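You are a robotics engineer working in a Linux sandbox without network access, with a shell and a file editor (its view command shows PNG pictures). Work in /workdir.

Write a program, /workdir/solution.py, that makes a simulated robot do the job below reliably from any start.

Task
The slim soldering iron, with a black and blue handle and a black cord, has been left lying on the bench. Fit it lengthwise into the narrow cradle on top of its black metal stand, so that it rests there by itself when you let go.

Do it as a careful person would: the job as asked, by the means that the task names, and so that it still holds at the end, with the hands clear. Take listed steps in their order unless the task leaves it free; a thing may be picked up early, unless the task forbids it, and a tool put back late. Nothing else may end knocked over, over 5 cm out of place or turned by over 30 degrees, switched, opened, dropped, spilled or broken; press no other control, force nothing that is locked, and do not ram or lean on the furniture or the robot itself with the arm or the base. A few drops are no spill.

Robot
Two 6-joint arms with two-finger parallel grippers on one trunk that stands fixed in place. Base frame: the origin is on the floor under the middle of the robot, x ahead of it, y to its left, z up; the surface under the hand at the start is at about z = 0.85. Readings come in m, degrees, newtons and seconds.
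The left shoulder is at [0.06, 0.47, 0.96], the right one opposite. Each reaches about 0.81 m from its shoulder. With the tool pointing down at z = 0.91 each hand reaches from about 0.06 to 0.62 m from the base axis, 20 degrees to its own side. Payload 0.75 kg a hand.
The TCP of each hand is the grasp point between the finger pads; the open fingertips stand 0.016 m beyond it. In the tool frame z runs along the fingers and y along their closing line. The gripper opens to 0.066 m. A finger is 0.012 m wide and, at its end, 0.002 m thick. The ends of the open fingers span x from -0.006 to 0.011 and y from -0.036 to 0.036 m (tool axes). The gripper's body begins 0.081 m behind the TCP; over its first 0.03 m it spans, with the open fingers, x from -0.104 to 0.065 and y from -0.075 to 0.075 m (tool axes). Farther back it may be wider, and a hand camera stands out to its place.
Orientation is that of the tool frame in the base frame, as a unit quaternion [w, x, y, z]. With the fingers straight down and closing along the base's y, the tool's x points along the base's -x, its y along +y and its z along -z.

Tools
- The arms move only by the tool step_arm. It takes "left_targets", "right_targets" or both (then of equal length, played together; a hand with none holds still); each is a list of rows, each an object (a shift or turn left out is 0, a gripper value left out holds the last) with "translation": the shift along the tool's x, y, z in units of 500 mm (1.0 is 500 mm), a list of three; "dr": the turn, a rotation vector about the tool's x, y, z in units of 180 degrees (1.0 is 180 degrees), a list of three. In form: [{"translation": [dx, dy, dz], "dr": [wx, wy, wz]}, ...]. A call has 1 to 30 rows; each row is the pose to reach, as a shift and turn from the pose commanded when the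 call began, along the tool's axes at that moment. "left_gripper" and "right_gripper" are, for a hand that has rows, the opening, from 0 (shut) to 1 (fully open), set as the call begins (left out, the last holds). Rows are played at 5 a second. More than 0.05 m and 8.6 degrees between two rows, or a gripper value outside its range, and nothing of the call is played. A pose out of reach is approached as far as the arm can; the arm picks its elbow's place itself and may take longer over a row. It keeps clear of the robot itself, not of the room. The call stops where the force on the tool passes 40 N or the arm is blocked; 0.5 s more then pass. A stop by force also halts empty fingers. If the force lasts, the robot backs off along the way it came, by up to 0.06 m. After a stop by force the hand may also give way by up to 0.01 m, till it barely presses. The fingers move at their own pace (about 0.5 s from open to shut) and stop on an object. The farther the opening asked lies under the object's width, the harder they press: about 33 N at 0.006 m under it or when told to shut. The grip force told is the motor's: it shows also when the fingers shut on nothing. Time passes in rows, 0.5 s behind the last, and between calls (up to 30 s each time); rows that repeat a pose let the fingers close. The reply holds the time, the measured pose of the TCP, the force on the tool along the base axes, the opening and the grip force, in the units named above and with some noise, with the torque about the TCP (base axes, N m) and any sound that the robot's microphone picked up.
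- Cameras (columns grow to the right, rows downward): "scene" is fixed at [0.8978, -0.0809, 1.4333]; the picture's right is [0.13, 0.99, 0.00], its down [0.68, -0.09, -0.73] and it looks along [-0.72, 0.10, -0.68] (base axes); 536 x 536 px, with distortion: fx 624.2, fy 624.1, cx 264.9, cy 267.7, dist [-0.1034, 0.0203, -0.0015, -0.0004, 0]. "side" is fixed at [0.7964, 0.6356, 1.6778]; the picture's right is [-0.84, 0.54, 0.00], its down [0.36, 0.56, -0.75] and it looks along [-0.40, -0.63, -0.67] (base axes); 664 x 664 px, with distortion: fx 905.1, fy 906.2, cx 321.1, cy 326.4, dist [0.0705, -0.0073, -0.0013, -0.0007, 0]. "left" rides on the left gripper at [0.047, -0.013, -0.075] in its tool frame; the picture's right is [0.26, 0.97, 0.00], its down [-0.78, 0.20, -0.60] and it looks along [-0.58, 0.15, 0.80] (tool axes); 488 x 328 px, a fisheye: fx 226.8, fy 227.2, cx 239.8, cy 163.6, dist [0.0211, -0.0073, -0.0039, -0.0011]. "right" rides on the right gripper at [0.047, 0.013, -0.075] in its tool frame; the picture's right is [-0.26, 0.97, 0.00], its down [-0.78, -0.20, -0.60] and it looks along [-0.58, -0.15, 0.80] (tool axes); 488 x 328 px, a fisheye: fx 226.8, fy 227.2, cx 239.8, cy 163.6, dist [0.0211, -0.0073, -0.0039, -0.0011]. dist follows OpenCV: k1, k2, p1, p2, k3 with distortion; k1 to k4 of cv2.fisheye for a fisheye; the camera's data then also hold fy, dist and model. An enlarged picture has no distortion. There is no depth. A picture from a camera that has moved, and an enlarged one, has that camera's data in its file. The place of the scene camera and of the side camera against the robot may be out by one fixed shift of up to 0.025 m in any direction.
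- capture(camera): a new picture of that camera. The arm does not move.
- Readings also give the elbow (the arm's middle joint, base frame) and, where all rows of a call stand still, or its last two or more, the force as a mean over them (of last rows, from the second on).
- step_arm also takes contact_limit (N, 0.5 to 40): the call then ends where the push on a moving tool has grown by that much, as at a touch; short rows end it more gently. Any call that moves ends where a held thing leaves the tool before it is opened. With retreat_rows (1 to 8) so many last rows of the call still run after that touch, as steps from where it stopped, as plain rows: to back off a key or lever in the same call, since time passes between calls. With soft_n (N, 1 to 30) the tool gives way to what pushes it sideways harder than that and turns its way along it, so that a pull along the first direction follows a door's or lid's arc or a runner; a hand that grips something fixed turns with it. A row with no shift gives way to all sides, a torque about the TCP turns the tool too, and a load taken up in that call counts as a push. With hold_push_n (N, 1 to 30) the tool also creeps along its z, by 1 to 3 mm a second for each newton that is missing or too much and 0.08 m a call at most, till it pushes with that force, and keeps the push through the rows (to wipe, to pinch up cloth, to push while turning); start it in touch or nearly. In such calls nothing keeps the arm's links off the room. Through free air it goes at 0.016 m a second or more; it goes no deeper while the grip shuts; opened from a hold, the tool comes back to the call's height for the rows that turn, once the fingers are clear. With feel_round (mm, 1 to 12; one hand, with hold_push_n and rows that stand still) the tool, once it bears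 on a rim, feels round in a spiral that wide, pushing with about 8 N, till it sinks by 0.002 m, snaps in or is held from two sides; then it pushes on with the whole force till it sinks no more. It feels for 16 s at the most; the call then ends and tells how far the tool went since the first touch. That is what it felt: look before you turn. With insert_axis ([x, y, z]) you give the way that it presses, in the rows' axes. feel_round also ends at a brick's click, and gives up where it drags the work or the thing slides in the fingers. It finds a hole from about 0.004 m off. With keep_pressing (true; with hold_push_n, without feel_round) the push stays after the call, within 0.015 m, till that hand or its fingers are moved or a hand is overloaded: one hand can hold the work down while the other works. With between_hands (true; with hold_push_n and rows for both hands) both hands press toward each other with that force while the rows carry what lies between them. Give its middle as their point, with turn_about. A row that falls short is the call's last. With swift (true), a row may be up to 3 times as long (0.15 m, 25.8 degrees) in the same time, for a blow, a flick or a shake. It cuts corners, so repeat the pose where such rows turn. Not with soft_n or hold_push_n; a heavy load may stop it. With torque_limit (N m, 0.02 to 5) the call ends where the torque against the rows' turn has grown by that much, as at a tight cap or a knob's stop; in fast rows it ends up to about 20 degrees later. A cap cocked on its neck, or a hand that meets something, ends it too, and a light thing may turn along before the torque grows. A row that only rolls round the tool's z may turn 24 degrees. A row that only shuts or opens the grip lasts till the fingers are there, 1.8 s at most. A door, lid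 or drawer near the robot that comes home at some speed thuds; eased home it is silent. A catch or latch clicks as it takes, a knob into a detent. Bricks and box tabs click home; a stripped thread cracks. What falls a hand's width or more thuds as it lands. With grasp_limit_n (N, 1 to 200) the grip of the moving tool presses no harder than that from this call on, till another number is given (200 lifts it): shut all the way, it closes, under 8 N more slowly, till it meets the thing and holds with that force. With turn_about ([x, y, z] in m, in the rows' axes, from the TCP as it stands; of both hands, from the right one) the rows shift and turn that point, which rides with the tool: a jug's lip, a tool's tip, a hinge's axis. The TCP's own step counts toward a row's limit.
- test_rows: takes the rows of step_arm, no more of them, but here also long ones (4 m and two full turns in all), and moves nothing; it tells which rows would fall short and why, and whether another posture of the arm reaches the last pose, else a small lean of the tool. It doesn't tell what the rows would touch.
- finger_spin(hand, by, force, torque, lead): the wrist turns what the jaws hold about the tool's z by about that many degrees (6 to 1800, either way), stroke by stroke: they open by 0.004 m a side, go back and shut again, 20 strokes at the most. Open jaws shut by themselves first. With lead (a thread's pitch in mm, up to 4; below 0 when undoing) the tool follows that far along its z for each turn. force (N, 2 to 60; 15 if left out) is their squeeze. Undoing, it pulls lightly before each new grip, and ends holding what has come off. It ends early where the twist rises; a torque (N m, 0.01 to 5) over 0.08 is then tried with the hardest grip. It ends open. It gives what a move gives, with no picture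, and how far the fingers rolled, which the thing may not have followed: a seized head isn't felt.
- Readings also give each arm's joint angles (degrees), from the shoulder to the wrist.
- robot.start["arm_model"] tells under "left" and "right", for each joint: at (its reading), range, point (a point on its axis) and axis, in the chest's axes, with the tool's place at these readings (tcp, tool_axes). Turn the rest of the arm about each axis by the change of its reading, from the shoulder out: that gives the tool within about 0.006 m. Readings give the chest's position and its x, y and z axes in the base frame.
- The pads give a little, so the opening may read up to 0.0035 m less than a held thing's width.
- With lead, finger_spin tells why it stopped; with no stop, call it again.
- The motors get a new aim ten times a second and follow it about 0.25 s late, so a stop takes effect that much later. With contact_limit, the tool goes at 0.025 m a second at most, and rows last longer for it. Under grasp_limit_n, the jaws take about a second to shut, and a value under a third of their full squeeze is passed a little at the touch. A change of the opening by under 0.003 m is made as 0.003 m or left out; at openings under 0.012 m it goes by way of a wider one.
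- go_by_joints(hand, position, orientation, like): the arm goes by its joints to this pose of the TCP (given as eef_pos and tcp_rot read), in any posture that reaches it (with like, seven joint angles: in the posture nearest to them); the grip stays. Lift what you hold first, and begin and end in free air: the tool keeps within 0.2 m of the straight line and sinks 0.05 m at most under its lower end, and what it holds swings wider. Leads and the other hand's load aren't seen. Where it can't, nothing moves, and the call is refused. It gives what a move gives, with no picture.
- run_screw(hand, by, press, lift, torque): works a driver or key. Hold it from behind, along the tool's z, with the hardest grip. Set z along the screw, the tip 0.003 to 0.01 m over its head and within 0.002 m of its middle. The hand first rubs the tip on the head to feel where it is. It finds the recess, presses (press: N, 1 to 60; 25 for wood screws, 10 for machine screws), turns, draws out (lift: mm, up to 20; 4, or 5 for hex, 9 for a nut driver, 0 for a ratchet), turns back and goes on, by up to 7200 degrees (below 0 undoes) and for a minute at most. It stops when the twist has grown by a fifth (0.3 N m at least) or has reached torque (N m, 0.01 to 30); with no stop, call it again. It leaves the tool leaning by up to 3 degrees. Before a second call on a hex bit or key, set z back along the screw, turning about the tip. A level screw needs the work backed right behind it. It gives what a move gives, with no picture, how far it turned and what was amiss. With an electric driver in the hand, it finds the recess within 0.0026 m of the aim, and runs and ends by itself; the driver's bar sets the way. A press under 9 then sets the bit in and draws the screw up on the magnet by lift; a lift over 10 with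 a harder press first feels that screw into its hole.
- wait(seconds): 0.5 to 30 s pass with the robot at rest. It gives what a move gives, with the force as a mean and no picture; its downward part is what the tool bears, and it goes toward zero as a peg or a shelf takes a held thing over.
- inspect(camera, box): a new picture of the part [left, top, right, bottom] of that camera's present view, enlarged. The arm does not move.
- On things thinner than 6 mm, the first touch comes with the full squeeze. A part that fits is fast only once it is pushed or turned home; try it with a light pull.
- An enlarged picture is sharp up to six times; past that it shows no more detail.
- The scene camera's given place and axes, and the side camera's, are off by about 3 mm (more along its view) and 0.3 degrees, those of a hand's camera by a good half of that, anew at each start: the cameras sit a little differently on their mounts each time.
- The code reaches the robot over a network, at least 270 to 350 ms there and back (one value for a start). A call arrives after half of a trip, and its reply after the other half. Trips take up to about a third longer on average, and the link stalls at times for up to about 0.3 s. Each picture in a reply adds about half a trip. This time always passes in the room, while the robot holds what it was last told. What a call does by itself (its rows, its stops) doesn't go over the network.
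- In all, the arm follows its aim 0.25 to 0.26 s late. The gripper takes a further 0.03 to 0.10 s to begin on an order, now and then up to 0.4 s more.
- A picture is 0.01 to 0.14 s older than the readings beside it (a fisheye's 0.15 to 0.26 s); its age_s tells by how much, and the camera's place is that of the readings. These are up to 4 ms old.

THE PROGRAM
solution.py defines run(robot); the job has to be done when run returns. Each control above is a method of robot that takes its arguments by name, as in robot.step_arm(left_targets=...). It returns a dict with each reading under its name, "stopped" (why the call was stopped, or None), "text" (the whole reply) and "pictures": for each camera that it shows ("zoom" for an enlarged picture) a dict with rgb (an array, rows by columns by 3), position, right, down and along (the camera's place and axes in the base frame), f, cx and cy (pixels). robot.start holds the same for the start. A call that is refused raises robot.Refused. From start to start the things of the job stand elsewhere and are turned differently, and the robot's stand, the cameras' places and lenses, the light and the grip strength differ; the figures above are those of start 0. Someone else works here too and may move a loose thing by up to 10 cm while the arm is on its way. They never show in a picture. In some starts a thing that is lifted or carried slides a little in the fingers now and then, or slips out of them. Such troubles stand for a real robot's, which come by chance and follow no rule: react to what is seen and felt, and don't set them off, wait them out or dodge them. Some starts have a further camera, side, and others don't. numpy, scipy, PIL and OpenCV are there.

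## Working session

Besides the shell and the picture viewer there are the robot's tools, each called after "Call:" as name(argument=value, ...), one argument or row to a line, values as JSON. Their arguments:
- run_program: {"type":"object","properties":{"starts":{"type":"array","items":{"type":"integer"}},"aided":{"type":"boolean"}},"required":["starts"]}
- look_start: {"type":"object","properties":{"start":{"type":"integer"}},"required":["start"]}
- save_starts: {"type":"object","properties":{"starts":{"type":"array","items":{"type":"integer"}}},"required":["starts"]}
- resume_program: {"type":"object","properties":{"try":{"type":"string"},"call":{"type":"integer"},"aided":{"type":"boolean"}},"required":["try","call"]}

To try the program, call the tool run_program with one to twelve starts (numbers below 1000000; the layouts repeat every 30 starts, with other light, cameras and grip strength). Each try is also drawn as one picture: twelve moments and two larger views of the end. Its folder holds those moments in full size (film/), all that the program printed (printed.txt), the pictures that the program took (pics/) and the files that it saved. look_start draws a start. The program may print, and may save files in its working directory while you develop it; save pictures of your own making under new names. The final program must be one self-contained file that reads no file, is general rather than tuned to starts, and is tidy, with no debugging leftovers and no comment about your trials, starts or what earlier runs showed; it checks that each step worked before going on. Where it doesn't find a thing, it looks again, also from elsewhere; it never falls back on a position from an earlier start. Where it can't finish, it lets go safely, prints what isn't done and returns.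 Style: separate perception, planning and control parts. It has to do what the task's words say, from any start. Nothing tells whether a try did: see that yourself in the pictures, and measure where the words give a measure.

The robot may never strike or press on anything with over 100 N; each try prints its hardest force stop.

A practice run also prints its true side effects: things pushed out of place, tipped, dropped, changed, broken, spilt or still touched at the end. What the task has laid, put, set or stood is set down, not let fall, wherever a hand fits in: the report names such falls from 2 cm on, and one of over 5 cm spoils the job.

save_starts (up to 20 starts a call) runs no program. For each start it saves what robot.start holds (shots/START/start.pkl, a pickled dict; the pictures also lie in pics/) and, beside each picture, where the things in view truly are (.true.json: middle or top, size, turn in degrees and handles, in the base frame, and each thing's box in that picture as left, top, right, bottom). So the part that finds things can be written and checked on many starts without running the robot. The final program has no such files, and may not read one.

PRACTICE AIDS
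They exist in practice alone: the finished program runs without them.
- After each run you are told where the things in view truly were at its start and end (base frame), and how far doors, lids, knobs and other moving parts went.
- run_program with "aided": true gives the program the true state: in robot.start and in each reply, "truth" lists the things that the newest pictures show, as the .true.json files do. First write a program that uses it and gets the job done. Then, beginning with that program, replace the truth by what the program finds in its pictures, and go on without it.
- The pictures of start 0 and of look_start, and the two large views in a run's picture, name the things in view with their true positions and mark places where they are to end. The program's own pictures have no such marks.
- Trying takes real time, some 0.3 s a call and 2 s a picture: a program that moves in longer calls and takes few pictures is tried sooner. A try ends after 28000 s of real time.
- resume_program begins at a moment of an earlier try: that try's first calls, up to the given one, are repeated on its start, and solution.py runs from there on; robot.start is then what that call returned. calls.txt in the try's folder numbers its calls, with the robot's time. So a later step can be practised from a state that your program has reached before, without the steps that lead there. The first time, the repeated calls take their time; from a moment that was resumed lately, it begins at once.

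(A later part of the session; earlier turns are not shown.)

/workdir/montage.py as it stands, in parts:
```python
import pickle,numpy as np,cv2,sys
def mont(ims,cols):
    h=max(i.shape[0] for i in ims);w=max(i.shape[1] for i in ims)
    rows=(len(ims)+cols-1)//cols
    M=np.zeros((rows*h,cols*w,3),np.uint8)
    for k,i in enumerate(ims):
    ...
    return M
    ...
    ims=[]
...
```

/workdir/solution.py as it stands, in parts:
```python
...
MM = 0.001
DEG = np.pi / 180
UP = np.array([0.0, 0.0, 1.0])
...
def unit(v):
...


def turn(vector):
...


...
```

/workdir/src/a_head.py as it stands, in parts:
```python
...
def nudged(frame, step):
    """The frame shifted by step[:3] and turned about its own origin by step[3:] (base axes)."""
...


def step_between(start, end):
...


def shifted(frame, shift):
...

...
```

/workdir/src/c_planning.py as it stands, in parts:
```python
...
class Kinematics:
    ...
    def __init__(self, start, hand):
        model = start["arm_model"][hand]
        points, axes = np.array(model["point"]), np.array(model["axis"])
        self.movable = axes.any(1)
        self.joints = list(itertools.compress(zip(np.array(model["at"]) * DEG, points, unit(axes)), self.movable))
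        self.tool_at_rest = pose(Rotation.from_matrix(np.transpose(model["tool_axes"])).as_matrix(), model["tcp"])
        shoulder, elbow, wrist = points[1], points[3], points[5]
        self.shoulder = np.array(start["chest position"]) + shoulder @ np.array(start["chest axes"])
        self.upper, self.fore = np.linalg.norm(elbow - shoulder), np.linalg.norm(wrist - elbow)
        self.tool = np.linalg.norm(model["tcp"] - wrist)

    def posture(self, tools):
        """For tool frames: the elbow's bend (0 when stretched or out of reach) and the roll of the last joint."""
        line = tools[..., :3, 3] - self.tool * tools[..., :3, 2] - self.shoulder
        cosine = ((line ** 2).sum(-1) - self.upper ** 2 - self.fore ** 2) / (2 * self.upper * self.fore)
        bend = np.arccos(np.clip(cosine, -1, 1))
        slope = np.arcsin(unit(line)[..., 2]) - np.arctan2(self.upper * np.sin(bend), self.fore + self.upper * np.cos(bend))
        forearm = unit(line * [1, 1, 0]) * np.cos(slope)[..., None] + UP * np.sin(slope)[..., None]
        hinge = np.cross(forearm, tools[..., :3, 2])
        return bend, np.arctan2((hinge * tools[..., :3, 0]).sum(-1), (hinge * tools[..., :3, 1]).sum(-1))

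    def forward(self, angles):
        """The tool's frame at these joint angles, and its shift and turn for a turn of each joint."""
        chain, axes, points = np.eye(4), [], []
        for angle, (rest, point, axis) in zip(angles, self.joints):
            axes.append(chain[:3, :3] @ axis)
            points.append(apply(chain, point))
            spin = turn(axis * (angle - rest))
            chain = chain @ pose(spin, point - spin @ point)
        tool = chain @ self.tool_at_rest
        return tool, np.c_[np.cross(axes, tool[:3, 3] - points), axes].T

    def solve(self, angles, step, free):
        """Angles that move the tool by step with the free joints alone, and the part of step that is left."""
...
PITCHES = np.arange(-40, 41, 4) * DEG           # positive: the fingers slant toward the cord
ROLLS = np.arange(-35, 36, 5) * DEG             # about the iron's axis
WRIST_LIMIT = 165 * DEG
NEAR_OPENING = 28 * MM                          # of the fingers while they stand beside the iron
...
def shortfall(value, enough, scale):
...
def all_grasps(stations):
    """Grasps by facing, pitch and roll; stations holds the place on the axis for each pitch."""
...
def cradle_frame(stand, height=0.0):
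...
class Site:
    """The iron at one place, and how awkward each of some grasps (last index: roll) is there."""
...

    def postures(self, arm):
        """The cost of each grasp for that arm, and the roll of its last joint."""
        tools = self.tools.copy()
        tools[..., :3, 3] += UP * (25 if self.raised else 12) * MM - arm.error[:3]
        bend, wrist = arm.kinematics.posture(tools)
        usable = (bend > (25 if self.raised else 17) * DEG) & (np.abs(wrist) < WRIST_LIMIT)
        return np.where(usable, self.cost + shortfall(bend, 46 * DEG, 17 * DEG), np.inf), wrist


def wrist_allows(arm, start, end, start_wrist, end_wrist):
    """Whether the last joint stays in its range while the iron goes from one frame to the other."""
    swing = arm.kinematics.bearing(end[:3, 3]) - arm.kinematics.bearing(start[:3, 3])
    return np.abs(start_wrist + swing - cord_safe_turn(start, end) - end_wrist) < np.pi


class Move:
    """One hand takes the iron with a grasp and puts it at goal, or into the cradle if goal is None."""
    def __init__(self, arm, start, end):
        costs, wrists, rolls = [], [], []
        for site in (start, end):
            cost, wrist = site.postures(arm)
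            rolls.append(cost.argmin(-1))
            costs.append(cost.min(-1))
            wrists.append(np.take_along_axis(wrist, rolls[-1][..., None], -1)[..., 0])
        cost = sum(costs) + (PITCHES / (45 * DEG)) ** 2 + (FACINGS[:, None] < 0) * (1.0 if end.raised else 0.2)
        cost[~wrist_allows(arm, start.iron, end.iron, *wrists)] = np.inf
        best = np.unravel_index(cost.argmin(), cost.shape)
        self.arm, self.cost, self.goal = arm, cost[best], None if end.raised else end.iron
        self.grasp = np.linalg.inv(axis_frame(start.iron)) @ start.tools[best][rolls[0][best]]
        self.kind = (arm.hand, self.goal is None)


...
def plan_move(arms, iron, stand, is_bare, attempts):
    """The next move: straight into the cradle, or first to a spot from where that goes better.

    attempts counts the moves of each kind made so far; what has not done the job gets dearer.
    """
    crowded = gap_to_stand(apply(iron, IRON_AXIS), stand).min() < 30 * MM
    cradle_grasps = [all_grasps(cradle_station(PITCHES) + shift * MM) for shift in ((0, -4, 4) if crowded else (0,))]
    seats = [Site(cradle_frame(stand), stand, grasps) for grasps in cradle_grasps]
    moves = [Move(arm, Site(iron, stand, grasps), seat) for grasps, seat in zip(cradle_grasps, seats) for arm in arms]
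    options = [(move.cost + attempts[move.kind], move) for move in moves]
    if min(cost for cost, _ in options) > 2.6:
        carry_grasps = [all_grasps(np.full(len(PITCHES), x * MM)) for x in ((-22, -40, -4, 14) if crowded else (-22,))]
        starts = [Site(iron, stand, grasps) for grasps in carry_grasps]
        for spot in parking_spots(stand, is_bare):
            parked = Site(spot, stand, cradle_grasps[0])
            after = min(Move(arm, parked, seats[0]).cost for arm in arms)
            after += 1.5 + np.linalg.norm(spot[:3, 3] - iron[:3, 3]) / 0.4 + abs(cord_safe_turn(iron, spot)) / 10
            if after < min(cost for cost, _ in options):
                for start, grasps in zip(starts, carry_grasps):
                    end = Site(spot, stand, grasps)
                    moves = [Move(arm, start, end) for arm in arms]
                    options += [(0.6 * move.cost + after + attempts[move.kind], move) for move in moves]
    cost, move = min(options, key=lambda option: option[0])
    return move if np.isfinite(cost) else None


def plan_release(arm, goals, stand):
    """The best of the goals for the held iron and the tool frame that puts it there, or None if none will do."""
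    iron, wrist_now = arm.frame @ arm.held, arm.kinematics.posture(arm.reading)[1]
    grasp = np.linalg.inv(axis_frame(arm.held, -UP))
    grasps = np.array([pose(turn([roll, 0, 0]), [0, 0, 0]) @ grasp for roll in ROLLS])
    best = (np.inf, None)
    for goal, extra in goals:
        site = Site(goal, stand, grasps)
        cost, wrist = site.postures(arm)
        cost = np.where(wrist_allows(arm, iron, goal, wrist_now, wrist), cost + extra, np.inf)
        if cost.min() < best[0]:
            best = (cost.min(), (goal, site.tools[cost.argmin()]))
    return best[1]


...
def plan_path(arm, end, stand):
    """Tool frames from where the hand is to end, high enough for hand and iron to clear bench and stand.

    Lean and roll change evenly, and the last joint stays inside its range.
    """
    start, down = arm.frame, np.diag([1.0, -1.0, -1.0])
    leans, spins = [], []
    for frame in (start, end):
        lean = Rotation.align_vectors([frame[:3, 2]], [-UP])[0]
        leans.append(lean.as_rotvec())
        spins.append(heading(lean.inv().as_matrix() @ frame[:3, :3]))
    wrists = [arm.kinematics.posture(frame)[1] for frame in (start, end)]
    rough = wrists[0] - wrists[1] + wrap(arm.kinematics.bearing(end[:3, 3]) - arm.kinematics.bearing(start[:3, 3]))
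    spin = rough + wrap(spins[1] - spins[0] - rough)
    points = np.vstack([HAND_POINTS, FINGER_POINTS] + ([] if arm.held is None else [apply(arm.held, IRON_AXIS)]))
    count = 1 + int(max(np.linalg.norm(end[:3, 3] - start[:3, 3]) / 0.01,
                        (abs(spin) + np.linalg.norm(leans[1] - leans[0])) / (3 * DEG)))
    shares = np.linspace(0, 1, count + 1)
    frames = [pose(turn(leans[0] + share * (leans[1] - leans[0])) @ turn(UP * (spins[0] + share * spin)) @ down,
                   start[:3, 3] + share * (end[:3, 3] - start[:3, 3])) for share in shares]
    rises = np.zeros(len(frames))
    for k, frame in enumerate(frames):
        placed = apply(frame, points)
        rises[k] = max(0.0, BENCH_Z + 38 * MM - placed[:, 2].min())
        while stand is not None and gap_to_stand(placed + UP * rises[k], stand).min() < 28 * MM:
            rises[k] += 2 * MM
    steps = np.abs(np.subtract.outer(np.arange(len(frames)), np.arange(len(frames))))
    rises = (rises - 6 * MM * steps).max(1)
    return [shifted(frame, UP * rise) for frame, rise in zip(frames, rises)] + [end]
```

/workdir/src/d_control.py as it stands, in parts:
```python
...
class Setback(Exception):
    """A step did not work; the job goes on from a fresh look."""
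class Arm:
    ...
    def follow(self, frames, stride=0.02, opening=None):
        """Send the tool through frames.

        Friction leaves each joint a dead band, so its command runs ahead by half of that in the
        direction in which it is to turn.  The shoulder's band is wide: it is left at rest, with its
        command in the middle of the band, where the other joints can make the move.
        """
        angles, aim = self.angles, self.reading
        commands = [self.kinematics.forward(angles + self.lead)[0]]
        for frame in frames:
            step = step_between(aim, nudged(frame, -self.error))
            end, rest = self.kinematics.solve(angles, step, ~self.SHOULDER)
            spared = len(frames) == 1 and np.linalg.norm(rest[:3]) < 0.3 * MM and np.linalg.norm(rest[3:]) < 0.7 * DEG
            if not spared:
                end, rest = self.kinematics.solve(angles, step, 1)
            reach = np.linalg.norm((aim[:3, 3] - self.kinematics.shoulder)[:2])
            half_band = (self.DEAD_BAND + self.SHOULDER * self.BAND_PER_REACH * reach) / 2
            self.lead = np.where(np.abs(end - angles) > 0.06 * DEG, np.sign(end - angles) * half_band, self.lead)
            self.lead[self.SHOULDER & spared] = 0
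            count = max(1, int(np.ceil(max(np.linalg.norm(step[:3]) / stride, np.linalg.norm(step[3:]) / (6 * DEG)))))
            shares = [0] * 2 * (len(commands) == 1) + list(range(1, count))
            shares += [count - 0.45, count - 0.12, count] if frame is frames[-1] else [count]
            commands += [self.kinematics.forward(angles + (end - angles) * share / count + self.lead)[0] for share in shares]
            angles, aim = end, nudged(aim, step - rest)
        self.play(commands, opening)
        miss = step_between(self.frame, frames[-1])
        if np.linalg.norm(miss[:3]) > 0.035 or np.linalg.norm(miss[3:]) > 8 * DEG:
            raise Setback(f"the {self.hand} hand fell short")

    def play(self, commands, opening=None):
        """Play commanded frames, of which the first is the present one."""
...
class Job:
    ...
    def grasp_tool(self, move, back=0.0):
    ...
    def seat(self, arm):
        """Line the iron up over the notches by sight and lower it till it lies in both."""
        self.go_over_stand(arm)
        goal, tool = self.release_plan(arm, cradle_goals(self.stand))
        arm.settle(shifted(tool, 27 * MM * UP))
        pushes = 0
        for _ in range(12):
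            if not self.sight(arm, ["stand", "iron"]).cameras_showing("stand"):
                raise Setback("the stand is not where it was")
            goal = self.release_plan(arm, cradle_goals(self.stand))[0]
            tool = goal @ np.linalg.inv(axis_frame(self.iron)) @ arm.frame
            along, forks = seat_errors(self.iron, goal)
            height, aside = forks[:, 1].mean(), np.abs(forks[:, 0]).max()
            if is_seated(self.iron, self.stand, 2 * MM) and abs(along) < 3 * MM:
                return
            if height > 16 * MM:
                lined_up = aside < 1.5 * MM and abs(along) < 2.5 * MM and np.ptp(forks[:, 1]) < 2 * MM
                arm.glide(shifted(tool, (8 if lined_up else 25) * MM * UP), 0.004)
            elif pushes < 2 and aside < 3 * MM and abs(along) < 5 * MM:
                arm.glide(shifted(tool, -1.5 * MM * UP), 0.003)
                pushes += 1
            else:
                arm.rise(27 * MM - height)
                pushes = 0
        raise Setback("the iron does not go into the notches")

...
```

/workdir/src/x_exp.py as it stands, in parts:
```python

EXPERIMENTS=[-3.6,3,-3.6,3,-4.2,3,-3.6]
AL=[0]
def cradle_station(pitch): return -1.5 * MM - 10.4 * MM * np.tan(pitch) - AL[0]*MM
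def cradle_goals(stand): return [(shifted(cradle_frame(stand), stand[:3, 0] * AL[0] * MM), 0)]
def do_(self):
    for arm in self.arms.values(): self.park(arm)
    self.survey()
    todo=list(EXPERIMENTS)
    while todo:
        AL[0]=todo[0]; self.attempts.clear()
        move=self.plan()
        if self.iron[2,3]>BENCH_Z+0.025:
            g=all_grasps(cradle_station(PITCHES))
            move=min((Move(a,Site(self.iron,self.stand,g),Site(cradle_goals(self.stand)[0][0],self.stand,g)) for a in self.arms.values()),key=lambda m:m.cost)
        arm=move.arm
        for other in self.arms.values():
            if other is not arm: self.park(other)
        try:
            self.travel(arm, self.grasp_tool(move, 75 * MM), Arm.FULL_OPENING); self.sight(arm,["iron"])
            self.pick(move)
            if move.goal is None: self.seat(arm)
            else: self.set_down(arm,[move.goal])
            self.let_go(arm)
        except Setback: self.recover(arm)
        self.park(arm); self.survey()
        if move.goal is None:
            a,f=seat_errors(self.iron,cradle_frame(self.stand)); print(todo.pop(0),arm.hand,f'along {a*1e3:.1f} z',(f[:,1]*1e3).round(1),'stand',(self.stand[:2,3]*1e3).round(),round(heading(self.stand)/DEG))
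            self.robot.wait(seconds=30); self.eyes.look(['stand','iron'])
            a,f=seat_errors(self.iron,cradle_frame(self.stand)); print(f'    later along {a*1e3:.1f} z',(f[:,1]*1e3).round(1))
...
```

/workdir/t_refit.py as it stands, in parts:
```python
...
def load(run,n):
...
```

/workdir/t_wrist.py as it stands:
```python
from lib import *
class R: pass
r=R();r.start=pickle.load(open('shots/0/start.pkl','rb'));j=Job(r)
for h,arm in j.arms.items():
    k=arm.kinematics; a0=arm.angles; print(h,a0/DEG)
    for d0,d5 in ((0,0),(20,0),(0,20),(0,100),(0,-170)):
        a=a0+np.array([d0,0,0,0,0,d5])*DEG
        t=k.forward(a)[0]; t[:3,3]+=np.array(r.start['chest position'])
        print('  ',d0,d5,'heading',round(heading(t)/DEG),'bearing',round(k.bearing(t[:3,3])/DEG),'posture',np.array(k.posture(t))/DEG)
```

```bash
cd /workdir && python3 - <<'E'
p='src/c_planning.py'; s=open(p).read()
old=s[s.index("    def postures(self, arm):"):s.index("def wrist_allows")]
new='''    def postures(self, arm, margin=1.0):
        """The cost of each grasp for that arm, and the roll of its last joint; margin 0 allows the very limits."""
        tools = self.tools.copy()
        tools[..., :3, :3] = turn(-arm.error[3:]) @ tools[..., :3, :3]
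        tools[..., :3, 3] += UP * (25 if self.raised else 12) * MM - arm.error[:3]
        bend, wrist = arm.kinematics.posture(tools)
        usable = bend > (5 + margin * (29 if self.raised else 12)) * DEG
        usable &= np.abs(wrist) < WRIST_LIMIT - margin * 8 * DEG
        return np.where(usable, self.cost + shortfall(bend, 46 * DEG, 17 * DEG), np.inf), wrist


'''
s=s.replace(old,new).replace("WRIST_LIMIT = 165 * DEG","WRIST_LIMIT = 172 * DEG")
s=s.replace("cost, wrist = site.postures(arm)\n        cost = np.where(wrist_allows","cost, wrist = site.postures(arm, margin=0)\n        cost = np.where(wrist_allows")
s=s.replace("options) > 2.6:","options) > 2.0:").replace("after += 1.5 + np.linalg","after += 1.0 + np.linalg")
s=s.replace("0.6 * move.cost + after","0.5 * move.cost + after")
open(p,'w').write(s)
E
python3 t_plan.py 1 2 9 12 13 14 17 19 24 27 29;  cat src/[a-e]_*.py src/x_exp.py src/z_dev.py | sed 's/2 \* MM) and abs(along) < 3 \* MM/2 * MM) and abs(along) < 1.2 * MM/' > solution.py
```

```text
 1 y  -51 | l c1.4 f 1 p-28 r -0 b43 -> [-0.06  0.08] -135 | r c2.1 f 1 p 24 r -5 b33 6.5
 2 y -102 | r c2.0 f 1 p 24 r 10 b38 0.2
 9 y   50 | l c6.5 f 1 p-12 r-35 b37 -> [-0.06  0.11] -112 | r c0.4 f 1 p 16 r  0 b43 5.2
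12 y   78 | l c0.2 f 1 p 12 r -5 b45 -> [-0.06  0.08] -158 | r c0.9 f 1 p 20 r -5 b42 3.4
13 y  -43 | r c2.6 f 1 p 12 r 20 b34 3.0
14 y   71 | l c1.7 f 1 p 24 r-15 b35 -> [-0.06  0.08] -158 | r c0.9 f 1 p 20 r -5 b42 3.7
17 y   60 | r c6.6 f 1 p-24 r-15 b32 -> [-0.06  0.11] 158 | r c0.8 f 1 p 12 r-10 b41 4.4
19 y  164 | l c1.4 f 1 p 36 r  5 b38 -> [-0.06  0.11] 180 | r c0.5 f 1 p 16 r -5 b42 3.4
24 y -109 | l c1.9 f 1 p-24 r -0 b56 0.1
27 y  179 | l c0.2 f 1 p 12 r -0 b49 -> [-0.06  0.08] -135 | r c0.8 f 1 p 20 r  0 b42 2.7
29 y -130 | l c4.7 f 1 p 20 r 25 b33 -> [-0.06  0.08] -158 | r c0.8 f 1 p 16 r -5 b40 3.0
```

Call:
run_program(
  starts=[1],
  aided=true,
)

```text
start 1: the program ran to its end; ended at 702 s after 251 calls; force stops 2, the hardest at 42 N; side effects: iron stand was pushed out of place; picture: runs/014_start1/film.png
truly, at the start (base frame, m): soldering iron middle [0.628, 0.104, 0.859], turned -51.0 degrees; iron cradle top [0.53, -0.036, 0.886], turned -90.0 degrees; scrap tin middle [0.4, 0.4, 0.87], turned -90.0 degrees; iron stand middle [0.53, -0.067, 0.876], turned -90.0 degrees; new carbon filter middle [0.44, -0.338, 0.856], turned 0.0 degrees; reset button middle [0.665, 0.283, 0.867], slid to -0.0 (shut 0.0, open 0.002); board power switch middle [0.666, 0.433, 0.873], slid to 0.0 (shut 0.0, open 0.005); iron cord middle [0.755, 0.222, 0.869]
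truly, at the end (base frame, m): soldering iron middle [0.576, -0.011, 0.899], turned -65.0 degrees; iron cradle top [0.571, 0.0, 0.886], turned -63.0 degrees; scrap tin middle [0.4, 0.4, 0.87], turned -90.0 degrees; new carbon filter middle [0.44, -0.338, 0.856], turned 0.0 degrees; pliers middle [0.681, -0.373, 0.858], turned 0.0 degrees; reset button middle [0.665, 0.283, 0.867], slid to -0.0 (shut 0.0, open 0.002); board power switch middle [0.666, 0.433, 0.873], slid to 0.0 (shut 0.0, open 0.005); cross screwdriver middle [0.69, -0.425, 0.865], turned 0.0 degrees
truly, parts that move: reset button slides from 0 (shut) to 2 (open) mm: -0 at the start, -0 to -0 on the way, -0 at the end; board power switch slides from 0 (shut) to 5 (open) mm: 0 at the start, 0 to 0 on the way, 0 at the end; temperature dial turns from 0 (shut) to 270 (open) degrees: 0 at the start, 0 to 0 on the way, 0 at the end
-3.6 left along -4.0 z [4.2 0.7] stand [514. -29.] -90
    later along -4.0 z [4.4 0.8]
3 right along -3.6 z [7.1 1.1] stand [554.   3.] -63
    later along -3.6 z [7.1 1.1]
-3.6 right along -3.6 z [7.1 1.1] stand [554.   3.] -63
    later along -3.6 z [7.1 1. ]
3 right along -3.6 z [7.1 1.1] stand [554.   3.] -63
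    later along -3.6 z [7.1 1. ]
-4.2 right along -3.6 z [7.1 1. ] stand [554.   3.] -63
    later along -3.7 z [7.1 1.1]
3 right along -3.6 z [7.1 1. ] stand [554.   3.] -63
    later along -3.6 z [7. 1.]
-3.6 right along -3.7 z [7.1 1.1] stand [554.   3.] -63
    later along -3.7 z [7.1 1.1]
The iron rests in its cradle.
```

```bash
cd /workdir && python3 summ.py 014 | head -30; grep -m1 -B32 -A22 '!!' runs/014_start1/log.txt | cut -c1-200
```

```text
== 014_start1 The iron rests in its cradle. calls 251
   P left 2.8 f1 p-24 r5 False
    held w 10.6 station 6.3 y 0.6 depth 5.9 pitch -25.4 skew 0.1
    rel seat -3.6 y[0.5 0.5] z[0.4 0.6]  TRUE -1.6 y[0. 0.] z0.7 st-90
   P right 3.1 f1 p16 r25 False
      !! call 62 step_arm None ['right hand out of reach, approached as far as the arm can: row 15 (row 15: joint 5 at its end (1 is at the shoulder); short by 0.011 m and 2.
      !! call 63 step_arm None ['right hand out of reach, approached as far as the arm can: row 11 (row 11: joint 5 at its end (1 is at the shoulder); short by 0.004 m and 2.
      !! call 64 step_arm None ['right hand out of reach, approached as far as the arm can: row 3 (row 3: joint 5 at its end (1 is at the shoulder); short by 0.007 m and 8.0 
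      !! call 65 step_arm None ['right hand out of reach, approached as far as the arm can: row 2 (row 2: joint 5 at its end (1 is at the shoulder); short by 0.027 m and 5.0 
      !! call 66 step_arm None ['right hand out of reach, approached as far as the arm can: row 1 (row 1: joint 5 at its end (1 is at the shoulder); short by 0.013 m and 2.0 
      !! call 67 step_arm stopped in row 9 (right hand): the force on the tool passed its limit at 40 N (the readings are from after the stop); the commanded pose is now the 
    SETBACK the right hand was stopped (stopped in row 9 (right hand): the force on the tool passed its limit at 40 N (the readings are from after the stop); the commanded po
   P left 0.4 f1 p-24 r10 [583.9 113.  ] y-45.0 
      !! call 89 step_arm None ['right hand out of reach, approached as far as the arm can: row 16 (row 16: joint 5 at its end (1 is at the shoulder); short by 0.004 m and 1.
      !! call 91 step_arm None ['right hand out of reach, approached as far as the arm can: row 7 (row 7: joint 5 at its end (1 is at the shoulder); short by 0.006 m and 1.0 
      !! call 92 step_arm None ["right hand out of reach, approached as far as the arm can: row 18 (row 18: the arm would meet the robot's body; short by 0.032 m and 6.0 degr
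      !! call 93 step_arm None ["right hand out of reach, approached as far as the arm can: row 1 (row 1: the arm would meet the robot's body; short by 0.039 m and 5.0 degree
      !! call 94 step_arm None ['right hand out of reach, approached as far as the arm can: row 21 (row 21: joint 5 at its end (1 is at the shoulder); short by 0.01 m and 2.0
      !! call 95 step_arm None ['right hand out of reach, approached as far as the arm can: row 1 (row 1: joint 5 at its end (1 is at the shoulder); short by 0.025 m and 7.0 
      !! call 96 step_arm None ["right hand out of reach, approached as far as the arm can: row 12 (row 12: the arm would meet the robot's body; short by 0.013 m and 6.0 degr
      !! call 97 step_arm None ["right hand out of reach, approached as far as the arm can: row 1 (row 1: the arm would meet the robot's body; short by 0.004 m and 3.0 degree
      !! call 98 step_arm None ["right hand out of reach, approached as far as the arm can: row 1 (row 1: the arm would meet the robot's body; short by 0.018 m and 6.0 degree
      !! call 99 step_arm None ['right hand out of reach, approached as far as the arm can: row 10 (row 10: joint 5 at its end (1 is at the shoulder); short by 0.009 m and 3.
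      !! call 100 step_arm None ["right hand out of reach, approached as far as the arm can: row 4 (row 4: the arm would meet the robot's body; short by 0.034 m and 5.0 degre
      !! call 101 step_arm None ["right hand out of reach, approached as far as the arm can: row 1 (row 1: the arm would meet the robot's body; short by 0.029 m and 8.0 degre
      !! call 102 step_arm None ['right hand out of reach, approached as far as the arm can: row 6 (row 6: joint 5 at its end (1 is at the shoulder); short by 0.033 m and 6.0
      !! call 103 step_arm None ["right hand out of reach, approached as far as the arm can: row 21 (row 21: the arm would meet the robot's body; short by 0.013 m and 2.0 deg
      !! call 104 step_arm None ["right hand out of reach, approached as far as the arm can: row 1 (row 1: the arm would meet the robot's body; short by 0.026 m and 6.0 degre
      !! call 105 step_arm None ["right hand out of reach, approached as far as the arm can: row 21 (row 21: the arm would meet the robot's body; short by 0.014 m and 6.0 deg
      !! call 106 step_arm None ["right hand out of reach, approached as far as the arm can: row 1 (row 1: the arm would meet the robot's body; short by 0.013 m and 6.0 degre
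> seat c33
       l go12 [ -91.9 -150.5   53.2] 44.2 off [ 0.7  0.  -0.7] 0.5 F[-20  22  -5] el 32 wr 129
 fit11 c37 t61 sc.st=0.88/0.72 sc.ir=0.92/0.96 si.st=0.68/0.57 si.ir=0.81/0.66 le.st=0.65/0.20 le.ir=0.88/0.92
     iron [514.2 -24.8 938.5] y-92.7 t8.6 err [-16.9   8.1   3.4][-3.2  1.5  1.9] w 10.6 station 7.0 y -0.2 depth 5.9 pitch -17.9 skew 0.1
     seat -3.8 y[-0.9  1.2] z[49.1 42.4] sd[0.3 0.2 0.3] stand [514.  -28.6 850. ] y-89.9 t-0.1 TRUE -3.4 y[-1.5  0.8] z47.7 st-90
       l go1 [ -1.7  -1.7 -19.6] 14.6 off [-0.7  0.2  1.2] 0.3 F[ 21 -26   0] el 40 wr 140
 fit12 c41 t66 sc.st=0.83/0.69 sc.ir=0.97/0.84 si.st=0.73/0.71 si.ir=0.65/0.69 le.stx0.00/0.09 le.ir=0.88/0.65
     iron [512.9 -24.1 919.4] y-90.3 t-0.7 err [-16.7   7.8   1.1][-2.2  2.6  1.7] w 10.3 station 7.6 y 0.0 depth 6.4 pitch -17.4 skew 0.1
     seat -4.4 y[-1.2 -0.9] z[25.8 26.3] sd[0.3 0.2 0.3] stand [514.  -28.6 850. ] y-89.9 t-0.1 TRUE -2.7 y[-1. -1.] z25.7 st-90
       l go1 [  1.1  -0.8 -18. ] 0.8 off [-0.4 -0.   1.6] 0.8 F[ 1 -1  1] el 44 wr 143
 fit13 c45 t73 sc.st=0.84/0.75 sc.ir=0.88/0.83 si.st=0.74/0.67 si.ir=0.52/0.81 le.st=0.57/0.54 le.ir=0.86/0.64
     iron [513.7 -24.8 902.7] y-90.0 t0.5 err [-17.1   8.3   1.7][-2.9  1.5  1.6] w 10.3 station 7.9 y 0.3 depth 5.3 pitch -17.9 skew 0.3
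     seat -4.0 y[-0.3 -0.1] z[9.6 9.2] sd[0.2 0.2 0.3] stand [513.9 -28.8 850. ] y-89.9 t-0.0 TRUE -2.6 y[0. 0.] z9.7 st-90
       l go1 [  0.2  -0.4 -10.9] 0.5 off [0.5 0.  2.3] 0.4 F[-10  14   6] el 45 wr 143
 fit14 c49 t78 sc.st=0.79/0.76 sc.ir=0.79/0.83 si.st=0.77/0.71 si.ir=0.51/0.75 le.st=0.71/0.56 le.ir=0.76/0.54
     iron [514.4 -25.1 893.9] y-89.9 t-0.3 err [-17.5   8.8   1.7][-3.   1.8  1.5] w 10.3 station 7.6 y 0.2 depth 4.8 pitch -18.4 skew 0.4
     seat -3.6 y[0.5 0.5] z[0.4 0.6] sd[0.2 0.2 0.3] stand [514.  -28.7 850. ] y-89.9 t-0.1 TRUE -1.6 y[0. 0.] z0.7 st-90
> let_go c49
       l go1 [ 0.  0. 30.] 0.0 off [ 0.9 -0.5  4.9] 0.4 F[ 0  1 -8] el 40 wr 141
       l go1 [-22.1  12.2  31.1] 0.0 off [-0.3  1.9  1.3] 0.4 F[ 18 -23   2] el 51 wr 143
       l go28 [-205.9  354.4   87.4] 119.7 off [-0.7  0.9  1.2] 1.2 F[ 9 -7  3] el 109 wr 0
> survey c54
 fit15 c56 t96 sc.st=0.88/0.85 sc.ir=0.93/0.82 si.st=0.80/0.58 si.ir=0.77/0.71
     iron [515.  -24.6 895.3] y-90.1 t4.5
     seat -4.0 y[0.9 1. ] z[4.1 0.6] sd[0.3 0.2 0.3] stand [514.  -28.6 850. ] y-89.9 t-0.0 TRUE -3.7 y[1. 1.] z3.7 st-90
 fit16 c58 t96 sc.st=0.88/0.84 sc.ir=0.92/0.80 si.st=0.80/0.58 si.ir=0.76/0.69
     iron [515.  -24.6 895.4] y-90.1 t4.6
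     seat -4.0 y[1.  1.1] z[4.2 0.7] sd[0.3 0.2 0.3] stand [514.  -28.6 850. ] y-89.9 t-0.0 TRUE -3.7 y[1. 1.] z3.7 st-90
 fit17 c61 t131 sc.st=0.88/0.84 sc.ir=0.92/0.81 si.st=0.79/0.59 si.ir=0.77/0.71
     iron [515.  -24.6 895.6] y-90.1 t4.6
     seat -4.0 y[0.9 1.1] z[4.4 0.8] sd[0.3 0.2 0.3] stand [514.  -28.6 850. ] y-89.9 t-0.0 TRUE -3.7 y[1. 1.] z3.7 st-90
PLAN ('right', 'cost 3.1 f1 p16 r25', False) 3.9s
  !! call 62 step_arm None ['right hand out of reach, approached as far as the arm can: row 15 (row 15: joint 5 at its end (1 is at the shoulder); short by 0.011 m and 2.0 degrees)']
  !! call 63 step_arm None ['right hand out of reach, approached as far as the arm can: row 11 (row 11: joint 5 at its end (1 is at the shoulder); short by 0.004 m and 2.0 degrees)']
  !! call 64 step_arm None ['right hand out of reach, approached as far as the arm can: row 3 (row 3: joint 5 at its end (1 is at the shoulder); short by 0.007 m and 8.0 degrees)']
  !! call 65 step_arm None ['right hand out of reach, approached as far as the arm can: row 2 (row 2: joint 5 at its end (1 is at the shoulder); short by 0.027 m and 5.0 degrees)']
  !! call 66 step_arm None ['right hand out of reach, approached as far as the arm can: row 1 (row 1: joint 5 at its end (1 is at the shoulder); short by 0.013 m and 2.0 degrees)']
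  !! call 67 step_arm stopped in row 9 (right hand): the force on the tool passed its limit at 40 N (the readings are from after the stop); the commanded pose is now the measured one ['right hand out 
SETBACK the right hand was stopped (stopped in row 9 (right hand): the force on the tool passed its limit at 40 N (the readings are from after the stop); the commanded pose is now the measured one)
       r go26 [ 292.9  364.4 -105.6] 88.0 off [  27.2 -124.4  -65.8] 103.7 F[-14 -12  -4] el 34 wr 11
> recover c67
> let_go c67
       r go1 [ 0.  0. 30.] 0.0 off [0.2 0.4 2.3] 0.3 F[10  9  3] el 28 wr 9
       r go1 [-19.1   2.4  35. ] 0.0 off [ 0.1 -0.8 -7.3] 0.7 F[24 20  0] el 34 wr 10
       r go22 [-282.5 -248.8  108.6] 28.6 off [-4.1  0.3  4.8] 1.3 F[11  7  3] el 111 wr -3
> survey c71
 fit18 c73 t164 sc.stx0.00/0.00 sc.irx0.00/0.00 si.stx0.00/0.00 si.irx0.00/0.00
     iron [515.  -24.6 895.6] y-90.1 t4.6
     seat -4.0 y[0.9 1.1] z[4.4 0.8] sd[8.5 8.5 6. ] stand [514.  -28.6 850. ] y-89.9 t-0.0 TRUE -3.4 y[-0.9  0.7] z5.7 st-63
 fit19 c76 t164 sc.st=0.81/0.70
 fit20 c76 t164 sc.st=0.52/0.11
 fit21 c76 t164 sc.stx0.38/0.21
 fit22 c78 t164 sc.st=0.78/0.66 sc.irx0.00/0.00 si.st=0.66/0.55 si.irx0.00/0.00
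     iron [515.  -24.6 895.6] y-90.1 t4.6
     seat 10.5 y[-55.9 -33.6] z[ 3.3 -0.8] sd[6.4 6.4 1.5] stand [555.    7.4 850. ] y-63.2 t-0.1 TRUE -3.4 y[-0.9  0.7] z5.7 st-63Traceback (most recent call last):
  File "/workdir/summ.py", line 13, in <module>
    elif l.startswith(('SETBACK','Traceback','> search','> put_back')) or '!!' in l: print('   ',l[:170])
                                                                                     ~~~~~^^^^^^^^^^^^^^^
BrokenPipeError: [Errno 32] Broken pipe
```

```bash
cd /workdir && sed -n '1,3p;60,68p' runs/014_start1/calls.txt | cut -c1-330; python3 -c "
import pickle,numpy as np
s=pickle.load(open('shots/1/start.pkl','rb'));print(s['arm_model']['right']['range'],s['arm_model']['right']['at'],np.array(s['arm_model']['right']['axis']).round(2), s['arm_model']['right']['point'])"; head -3 runs/014_start1/log.txt
```

```text
1 4.7 s step_arm
2 8.2 s step_arm
3 8.5 s capture
60 131.6 s inspect
61 132.2 s inspect
62 141.6 s step_arm
63 144.6 s step_arm
64 146.0 s step_arm
65 147.3 s step_arm
66 148.5 s step_arm
67 151.1 s step_arm
68 152.9 s step_arm
[[-175.0, 175.0], [-104.0, 70.0], [0.0, 0.0], [2.0, 178.0], [-175.0, 175.0], [-105.0, 126.0], [-175.0, 175.0]] [60.3, 16.52, 0.0, 61.31, 0.02, 102.77, 60.21] [[ 0.    0.    1.  ]
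 [-0.87  0.5   0.  ]
 [ 0.    0.    0.  ]
 [-0.87  0.5   0.  ]
 [ 0.48  0.85  0.21]
 [-0.87  0.5   0.  ]
 [-0.01 -0.01 -1.  ]] [[0.06, -0.47, -0.0481], [0.06, -0.47, 0.0], [0.06, -0.47, 0.0], [0.1306, -0.3463, 0.2707], [0.2275, -0.1765, 0.3128], [0.2759, -0.0916, 0.3339], [0.2753, -0.0925, 0.2292]]
> do c0
       r go15 [   5.  -244.9  -44.2] 30.9 off [ 0.3 -1.3 -0.9] 0.7 F[10  7  6] el 112 wr -1
       l go9 [-73.4 113.7 -13.1] 30.8 off [-0.2  0.4 -1.9] 0.2 F[ 8 -7  5] el 112 wr -0
```

```bash
cd /workdir && cat > t_path.py <<'E'
from lib import *
class R: pass
r=R();r.start=pickle.load(open('shots/1/start.pkl','rb'));j=Job(r)
S,Pr,op,fr,tr=pickle.load(open('runs/014_start1/fit017.pkl','rb'))
arm=j.arms['right'];k=arm.kinematics; chest=np.array(r.start['chest position'])
def setpose(f,a):
    for _ in range(6):
        t=k.forward(a)[0]; t[:3,3]+=chest; st=step_between(t,f)
        for n in range(5): a=k.solve(a,st/5,1)[0]
    q=Rotation.from_matrix(f[:3,:3]).as_quat(); arm.state['right_tcp_rot']=[q[3],*q[:3]]; arm.state['right_eef_pos']=f[:3,3]
    arm.state['right_joint angles']=np.insert(a/DEG,2,0)
    return a
a=setpose(Pr['right'][0],arm.angles); print(a/DEG)
stand,iron=fr['stand'],fr['iron']
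j.eyes.things.update(stand=stand,iron=iron)
g=all_grasps(cradle_station(PITCHES)-3*MM)
for goalshift in (3,):
    m=Move(arm,Site(iron,stand,g),Site(shifted(cradle_frame(stand),stand[:3,0]*.003),stand,g)); print(m.cost); print(m.grasp)
    path=plan_path(arm,j.grasp_tool(m,.075),stand); aim=arm.reading
    for f in path[:-2:2]+path[-2:]:
        st=step_between(aim,f); a,rest=k.solve(a,st,1); aim=nudged(aim,st-rest); print((a/DEG).round(),(f[:3,3]*1e3).round(),f[:3,2],np.abs(rest).max().round(4))
E
python3 t_path.py
```

```text
[ 34.06 -22.33 113.87   0.55  87.59   3.14]
inf
[[ 0.77  0.    0.64 -0.  ]
 [ 0.37 -0.82 -0.44  0.01]
 [ 0.53  0.57 -0.63  0.01]
 [ 0.    0.    0.    1.  ]]
[ 34. -22. 114.   1.  88.   3.] [ 261. -332. 1053.] [ 0.01  0.02 -1.  ] 0.0
[ 36. -17. 110.  -0.  88.   2.] [ 273. -317. 1048.] [-0.01 -0.02 -1.  ] 0.0
[ 38. -12. 107.  -1.  89.   1.] [ 286. -301. 1044.] [-0.04 -0.05 -1.  ] 0.0
[ 39.  -7. 102.  -2.  91.  -1.] [ 298. -286. 1039.] [-0.06 -0.09 -0.99] 0.0
[40. -2. 98. -2. 92. -3.] [ 310. -271. 1035.] [-0.08 -0.12 -0.99] 0.0
[41.  3. 93. -3. 95. -5.] [ 322. -256. 1031.] [-0.1  -0.15 -0.98] 0.0
[42.  8. 87. -3. 97. -7.] [ 334. -241. 1026.] [-0.12 -0.19 -0.97] 0.0
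[ 42.  14.  81.  -4. 100.  -9.] [ 347. -226. 1022.] [-0.14 -0.22 -0.96] 0.0
[ 43.  19.  74.  -4. 104. -12.] [ 359. -210. 1017.] [-0.16 -0.25 -0.95] 0.0
[ 44.  25.  66.  -5. 108. -15.] [ 371. -195. 1013.] [-0.18 -0.29 -0.94] 0.0
[ 44.  32.  57.  -5. 113. -17.] [ 383. -180. 1009.] [-0.21 -0.32 -0.93] 0.0
[ 45.  39.  45.  -6. 120. -21.] [ 396. -165. 1004.] [-0.23 -0.35 -0.91] 0.0
[ 45.  51.  25.  -7. 131. -25.] [ 408. -150. 1000.] [-0.24 -0.38 -0.89] 0.0003
[ 45.  50.  28.  -7. 128. -27.] [ 420. -134.  995.] [-0.26 -0.41 -0.87] 0.0303
[ 46.  66.   1.  -9. 143. -32.] [ 432. -119.  991.] [-0.28 -0.44 -0.85] 0.0294
[ 46.  56.  23.  -6. 133. -31.] [ 444. -104.  987.] [-0.3  -0.47 -0.83] 0.047
[ 46.  74. -11.  -7. 151. -32.] [457. -89. 982.] [-0.32 -0.5  -0.81] 0.0941
[ 46.  86. -24. -19. 155. -57.] [469. -74. 978.] [-0.34 -0.53 -0.78] 0.1059
[ 47.  57.  30.  -7. 132. -39.] [481. -59. 973.] [-0.35 -0.55 -0.75] 0.0935
[ 46.  69.   9.  -5. 146. -28.] [493. -43. 969.] [-0.37 -0.58 -0.73] 0.2449
[ -73.   88.   49. -112.   87.  -81.] [505. -28. 965.] [-0.38 -0.6  -0.7 ] 1.0395
[-758. -279.  702.  471.  519.  421.] [518. -13. 960.] [-0.4  -0.63 -0.67] 1.7227
[-511.  -29.  275.  359.  631.  549.] [530.   2. 956.] [-0.41 -0.65 -0.64] 0.7974
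[-493.   13.  167.  378.  683.  569.] [542.  17. 951.] [-0.43 -0.67 -0.61] 0.9425
[-468. -518. 1005.  -41.  777.   96.] [554.  33. 947.] [-0.44 -0.69 -0.57] 1.6467
[-275. -305.  769.  556.  965.  580.] [554.  33. 947.] [-0.44 -0.69 -0.57] 0.6022
```

```bash
cd /workdir && python3 - <<'E'
p='src/c_planning.py'; s=open(p).read()
s=s.replace('''        self.tool_at_rest =''','''        self.ranges = np.array(model["range"])[self.movable] * DEG
        self.tool_at_rest =''',1)
old=s[s.index("    def posture(self, tools):"):s.index("    def forward(self")]
new='''    def posture(self, tools):
        """For tool frames: the elbow's bend (0 when stretched or out of reach), the wrist's bend and its roll."""
        line = tools[..., :3, 3] - self.tool * tools[..., :3, 2] - self.shoulder
        cosine = ((line ** 2).sum(-1) - self.upper ** 2 - self.fore ** 2) / (2 * self.upper * self.fore)
        bend = np.arccos(np.clip(cosine, -1, 1))
        slope = np.arcsin(unit(line)[..., 2]) - np.arctan2(self.upper * np.sin(bend), self.fore + self.upper * np.cos(bend))
        forearm = unit(line * [1, 1, 0]) * np.cos(slope)[..., None] + UP * np.sin(slope)[..., None]
        x, y, z = np.moveaxis(np.einsum("...i,...ij->...j", forearm, tools[..., :3, :3]), -1, 0)
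        return bend, np.arccos(np.clip(z, -1, 1)), np.arctan2(y, -x)

    def within_reach(self, tool):
        """The tool frame, drawn toward the shoulder on the level if the elbow would be all but stretched."""
        line = tool[:3, 3] - self.tool * tool[:3, 2] - self.shoulder
        longest = (self.upper + self.fore) * np.cos(5 * DEG)
        excess = np.linalg.norm(line[:2]) - np.sqrt(max(longest ** 2 - line[2] ** 2, 0))
        return shifted(tool, -max(excess, 0) * unit(line * [1, 1, 0]))

    def allows(self, angles):
        return np.all((angles > self.ranges[:, 0]) & (angles < self.ranges[:, 1]))

'''
s=s.replace(old,new)
s=s.replace('''        bend, wrist = arm.kinematics.posture(tools)
''','''        bend, wrist_bend, wrist = arm.kinematics.posture(tools)
''')
s=s.replace('''        usable &= np.abs(wrist) < WRIST_LIMIT - margin * 8 * DEG
''','''        usable &= wrist_bend < arm.kinematics.ranges[4, 1] - (2 + margin * 6) * DEG
        usable &= np.abs(wrist) < arm.kinematics.ranges[5, 1] - (3 + margin * 8) * DEG
''').replace("WRIST_LIMIT = 172 * DEG\n","")
s=s.replace("posture(arm.reading)[1]","posture(arm.reading)[2]").replace("posture(frame)[1] for","posture(frame)[2] for")
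open(p,'w').write(s)
p='src/d_control.py'; s=open(p).read()
s=s.replace('''            step = step_between(aim, nudged(frame, -self.error))
''','''            wanted = nudged(frame, -self.error)
            step = step_between(aim, self.kinematics.within_reach(wanted))
''')
s=s.replace('''            reach = np.linalg.norm((aim''','''            short = step_between(nudged(aim, step - rest), wanted)
            if np.linalg.norm(short[:3]) > 0.02 or np.abs(end - angles).max() > 45 * DEG or not self.kinematics.allows(end):
                raise Setback(f"the {self.hand} arm cannot make the move")
            reach = np.linalg.norm((aim''')
s=s.replace('''        angles, aim = self.angles, self.reading
        commands = [self.kinematics.forward(angles + self.lead)[0]]''','''        angles, aim, lead = self.angles, self.reading, self.lead
        commands = [self.kinematics.forward(angles + lead)[0]]''')
s=s.replace('''            self.lead = np.where(np.abs(end - angles) > 0.06 * DEG, np.sign(end - angles) * half_band, self.lead)
            self.lead[self.SHOULDER & spared] = 0''','''            lead = np.where(np.abs(end - angles) > 0.06 * DEG, np.sign(end - angles) * half_band, lead)
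            lead[self.SHOULDER & spared] = 0''')
s=s.replace("share / count + self.lead)[0]","share / count + lead)[0]")
s=s.replace('''        self.play(commands, opening)
        miss''','''        self.lead = lead
        self.play(commands, opening)
        miss''')
open(p,'w').write(s)
p='src/x_exp.py'; s=open(p).read()
s=s.replace("def do_(self):","_po=Site.postures\nSite.postures=lambda s,a,margin=0.6:_po(s,a,margin)\ndef do_(self):")
s=s.replace("        arm=move.arm\n","        arm=move.arm\n        if not np.isfinite(move.cost): print('inf',todo.pop(0)); continue\n")
s=s.replace("EXPERIMENTS=[-3.6,3,-3.6,3,-4.2,3,-3.6]","EXPERIMENTS=[3,-4.2,2.5,-4.2,2.5,-4.2,2.5,-4.2]").replace("seconds=30","seconds=5")
open(p,'w').write(s)
E
python3 t_wrist.py | head -4; cat src/[a-e]_*.py src/x_exp.py src/z_dev.py | sed 's/2 \* MM) and abs(along) < 3 \* MM/2 * MM) and abs(along) < 1.2 * MM/' > solution.py
```

```text
right [59.7  9.  73.1 -0.1 98.5 59.6]
   0 0 heading -180 bearing 60 posture [61.87 98.48 59.64]
   20 0 heading -160 bearing 80 posture [61.87 98.48 59.64]
   0 20 heading 160 bearing 60 posture [61.87 98.5  79.64]
```

```bash
cd /workdir && python3 - <<'E'
p='src/c_planning.py'; s=open(p).read()
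s=s.replace("return np.all((angles > self.ranges[:, 0]) & (angles < self.ranges[:, 1]))","return np.abs(angles - np.clip(angles, *self.ranges.T)).max() < 1.5 * DEG")
open(p,'w').write(s)
E
cat src/[a-e]_*.py src/x_exp.py src/z_dev.py | sed 's/2 \* MM) and abs(along) < 3 \* MM/2 * MM) and abs(along) < 1.2 * MM/' > solution.py
```

```text
(no output)
```

Call:
run_program(
  starts=[1],
  aided=true,
)

```text
start 1: the program ran to its end; ended at 578 s after 320 calls; force stops 0; side effects: none; picture: runs/015_start1/film.png
truly, at the start (base frame, m): soldering iron middle [0.628, 0.104, 0.859], turned -51.0 degrees; iron cradle top [0.53, -0.036, 0.886], turned -90.0 degrees; scrap tin middle [0.4, 0.4, 0.87], turned -90.0 degrees; iron stand middle [0.53, -0.067, 0.876], turned -90.0 degrees; new carbon filter middle [0.44, -0.338, 0.856], turned 0.0 degrees; reset button middle [0.665, 0.283, 0.867], slid to -0.0 (shut 0.0, open 0.002); board power switch middle [0.666, 0.433, 0.873], slid to 0.0 (shut 0.0, open 0.005); iron cord middle [0.755, 0.222, 0.869]
truly, at the end (base frame, m): soldering iron middle [0.529, -0.046, 0.896], turned -91.0 degrees; iron cradle top [0.528, -0.035, 0.886], turned -90.0 degrees; scrap tin middle [0.4, 0.4, 0.87], turned -90.0 degrees; new carbon filter middle [0.44, -0.338, 0.856], turned 0.0 degrees; reset button middle [0.665, 0.283, 0.867], slid to -0.0 (shut 0.0, open 0.002); iron stand middle [0.528, -0.065, 0.876], turned -90.0 degrees; pliers middle [0.681, -0.373, 0.858], turned 0.0 degrees; board power switch middle [0.666, 0.433, 0.873], slid to 0.0 (shut 0.0, open 0.005); cross screwdriver middle [0.69, -0.425, 0.865], turned 0.0 degrees
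truly, parts that move: reset button slides from 0 (shut) to 2 (open) mm: -0 at the start, -0 to -0 on the way, -0 at the end; board power switch slides from 0 (shut) to 5 (open) mm: 0 at the start, 0 to 0 on the way, 0 at the end; temperature dial turns from 0 (shut) to 270 (open) degrees: 0 at the start, 0 to 0 on the way, 0 at the end
3 left along -179.5 z [-38.  -37.3] stand [514. -29.] -90
    later along -179.5 z [-38.  -37.3]
-4.2 left along -171.6 z [-36.9 -36.4] stand [514. -29.] -90
    later along -171.6 z [-36.9 -36.3]
2.5 left along -171.4 z [-37.6 -36.9] stand [514. -29.] -90
    later along -171.4 z [-37.5 -36.8]
-4.2 left along -4.6 z [6.2 0.8] stand [513. -28.] -90
    later along -4.7 z [6.3 0.7]
inf 2.5
-4.2 right along -5.2 z [2.8 0.8] stand [512. -27.] -89
    later along -5.2 z [2.7 0.6]
inf 2.5
-4.2 right along -5.2 z [3.3 0.5] stand [512. -27.] -89
    later along -5.2 z [3.6 0.8]
The iron rests in its cradle.
```

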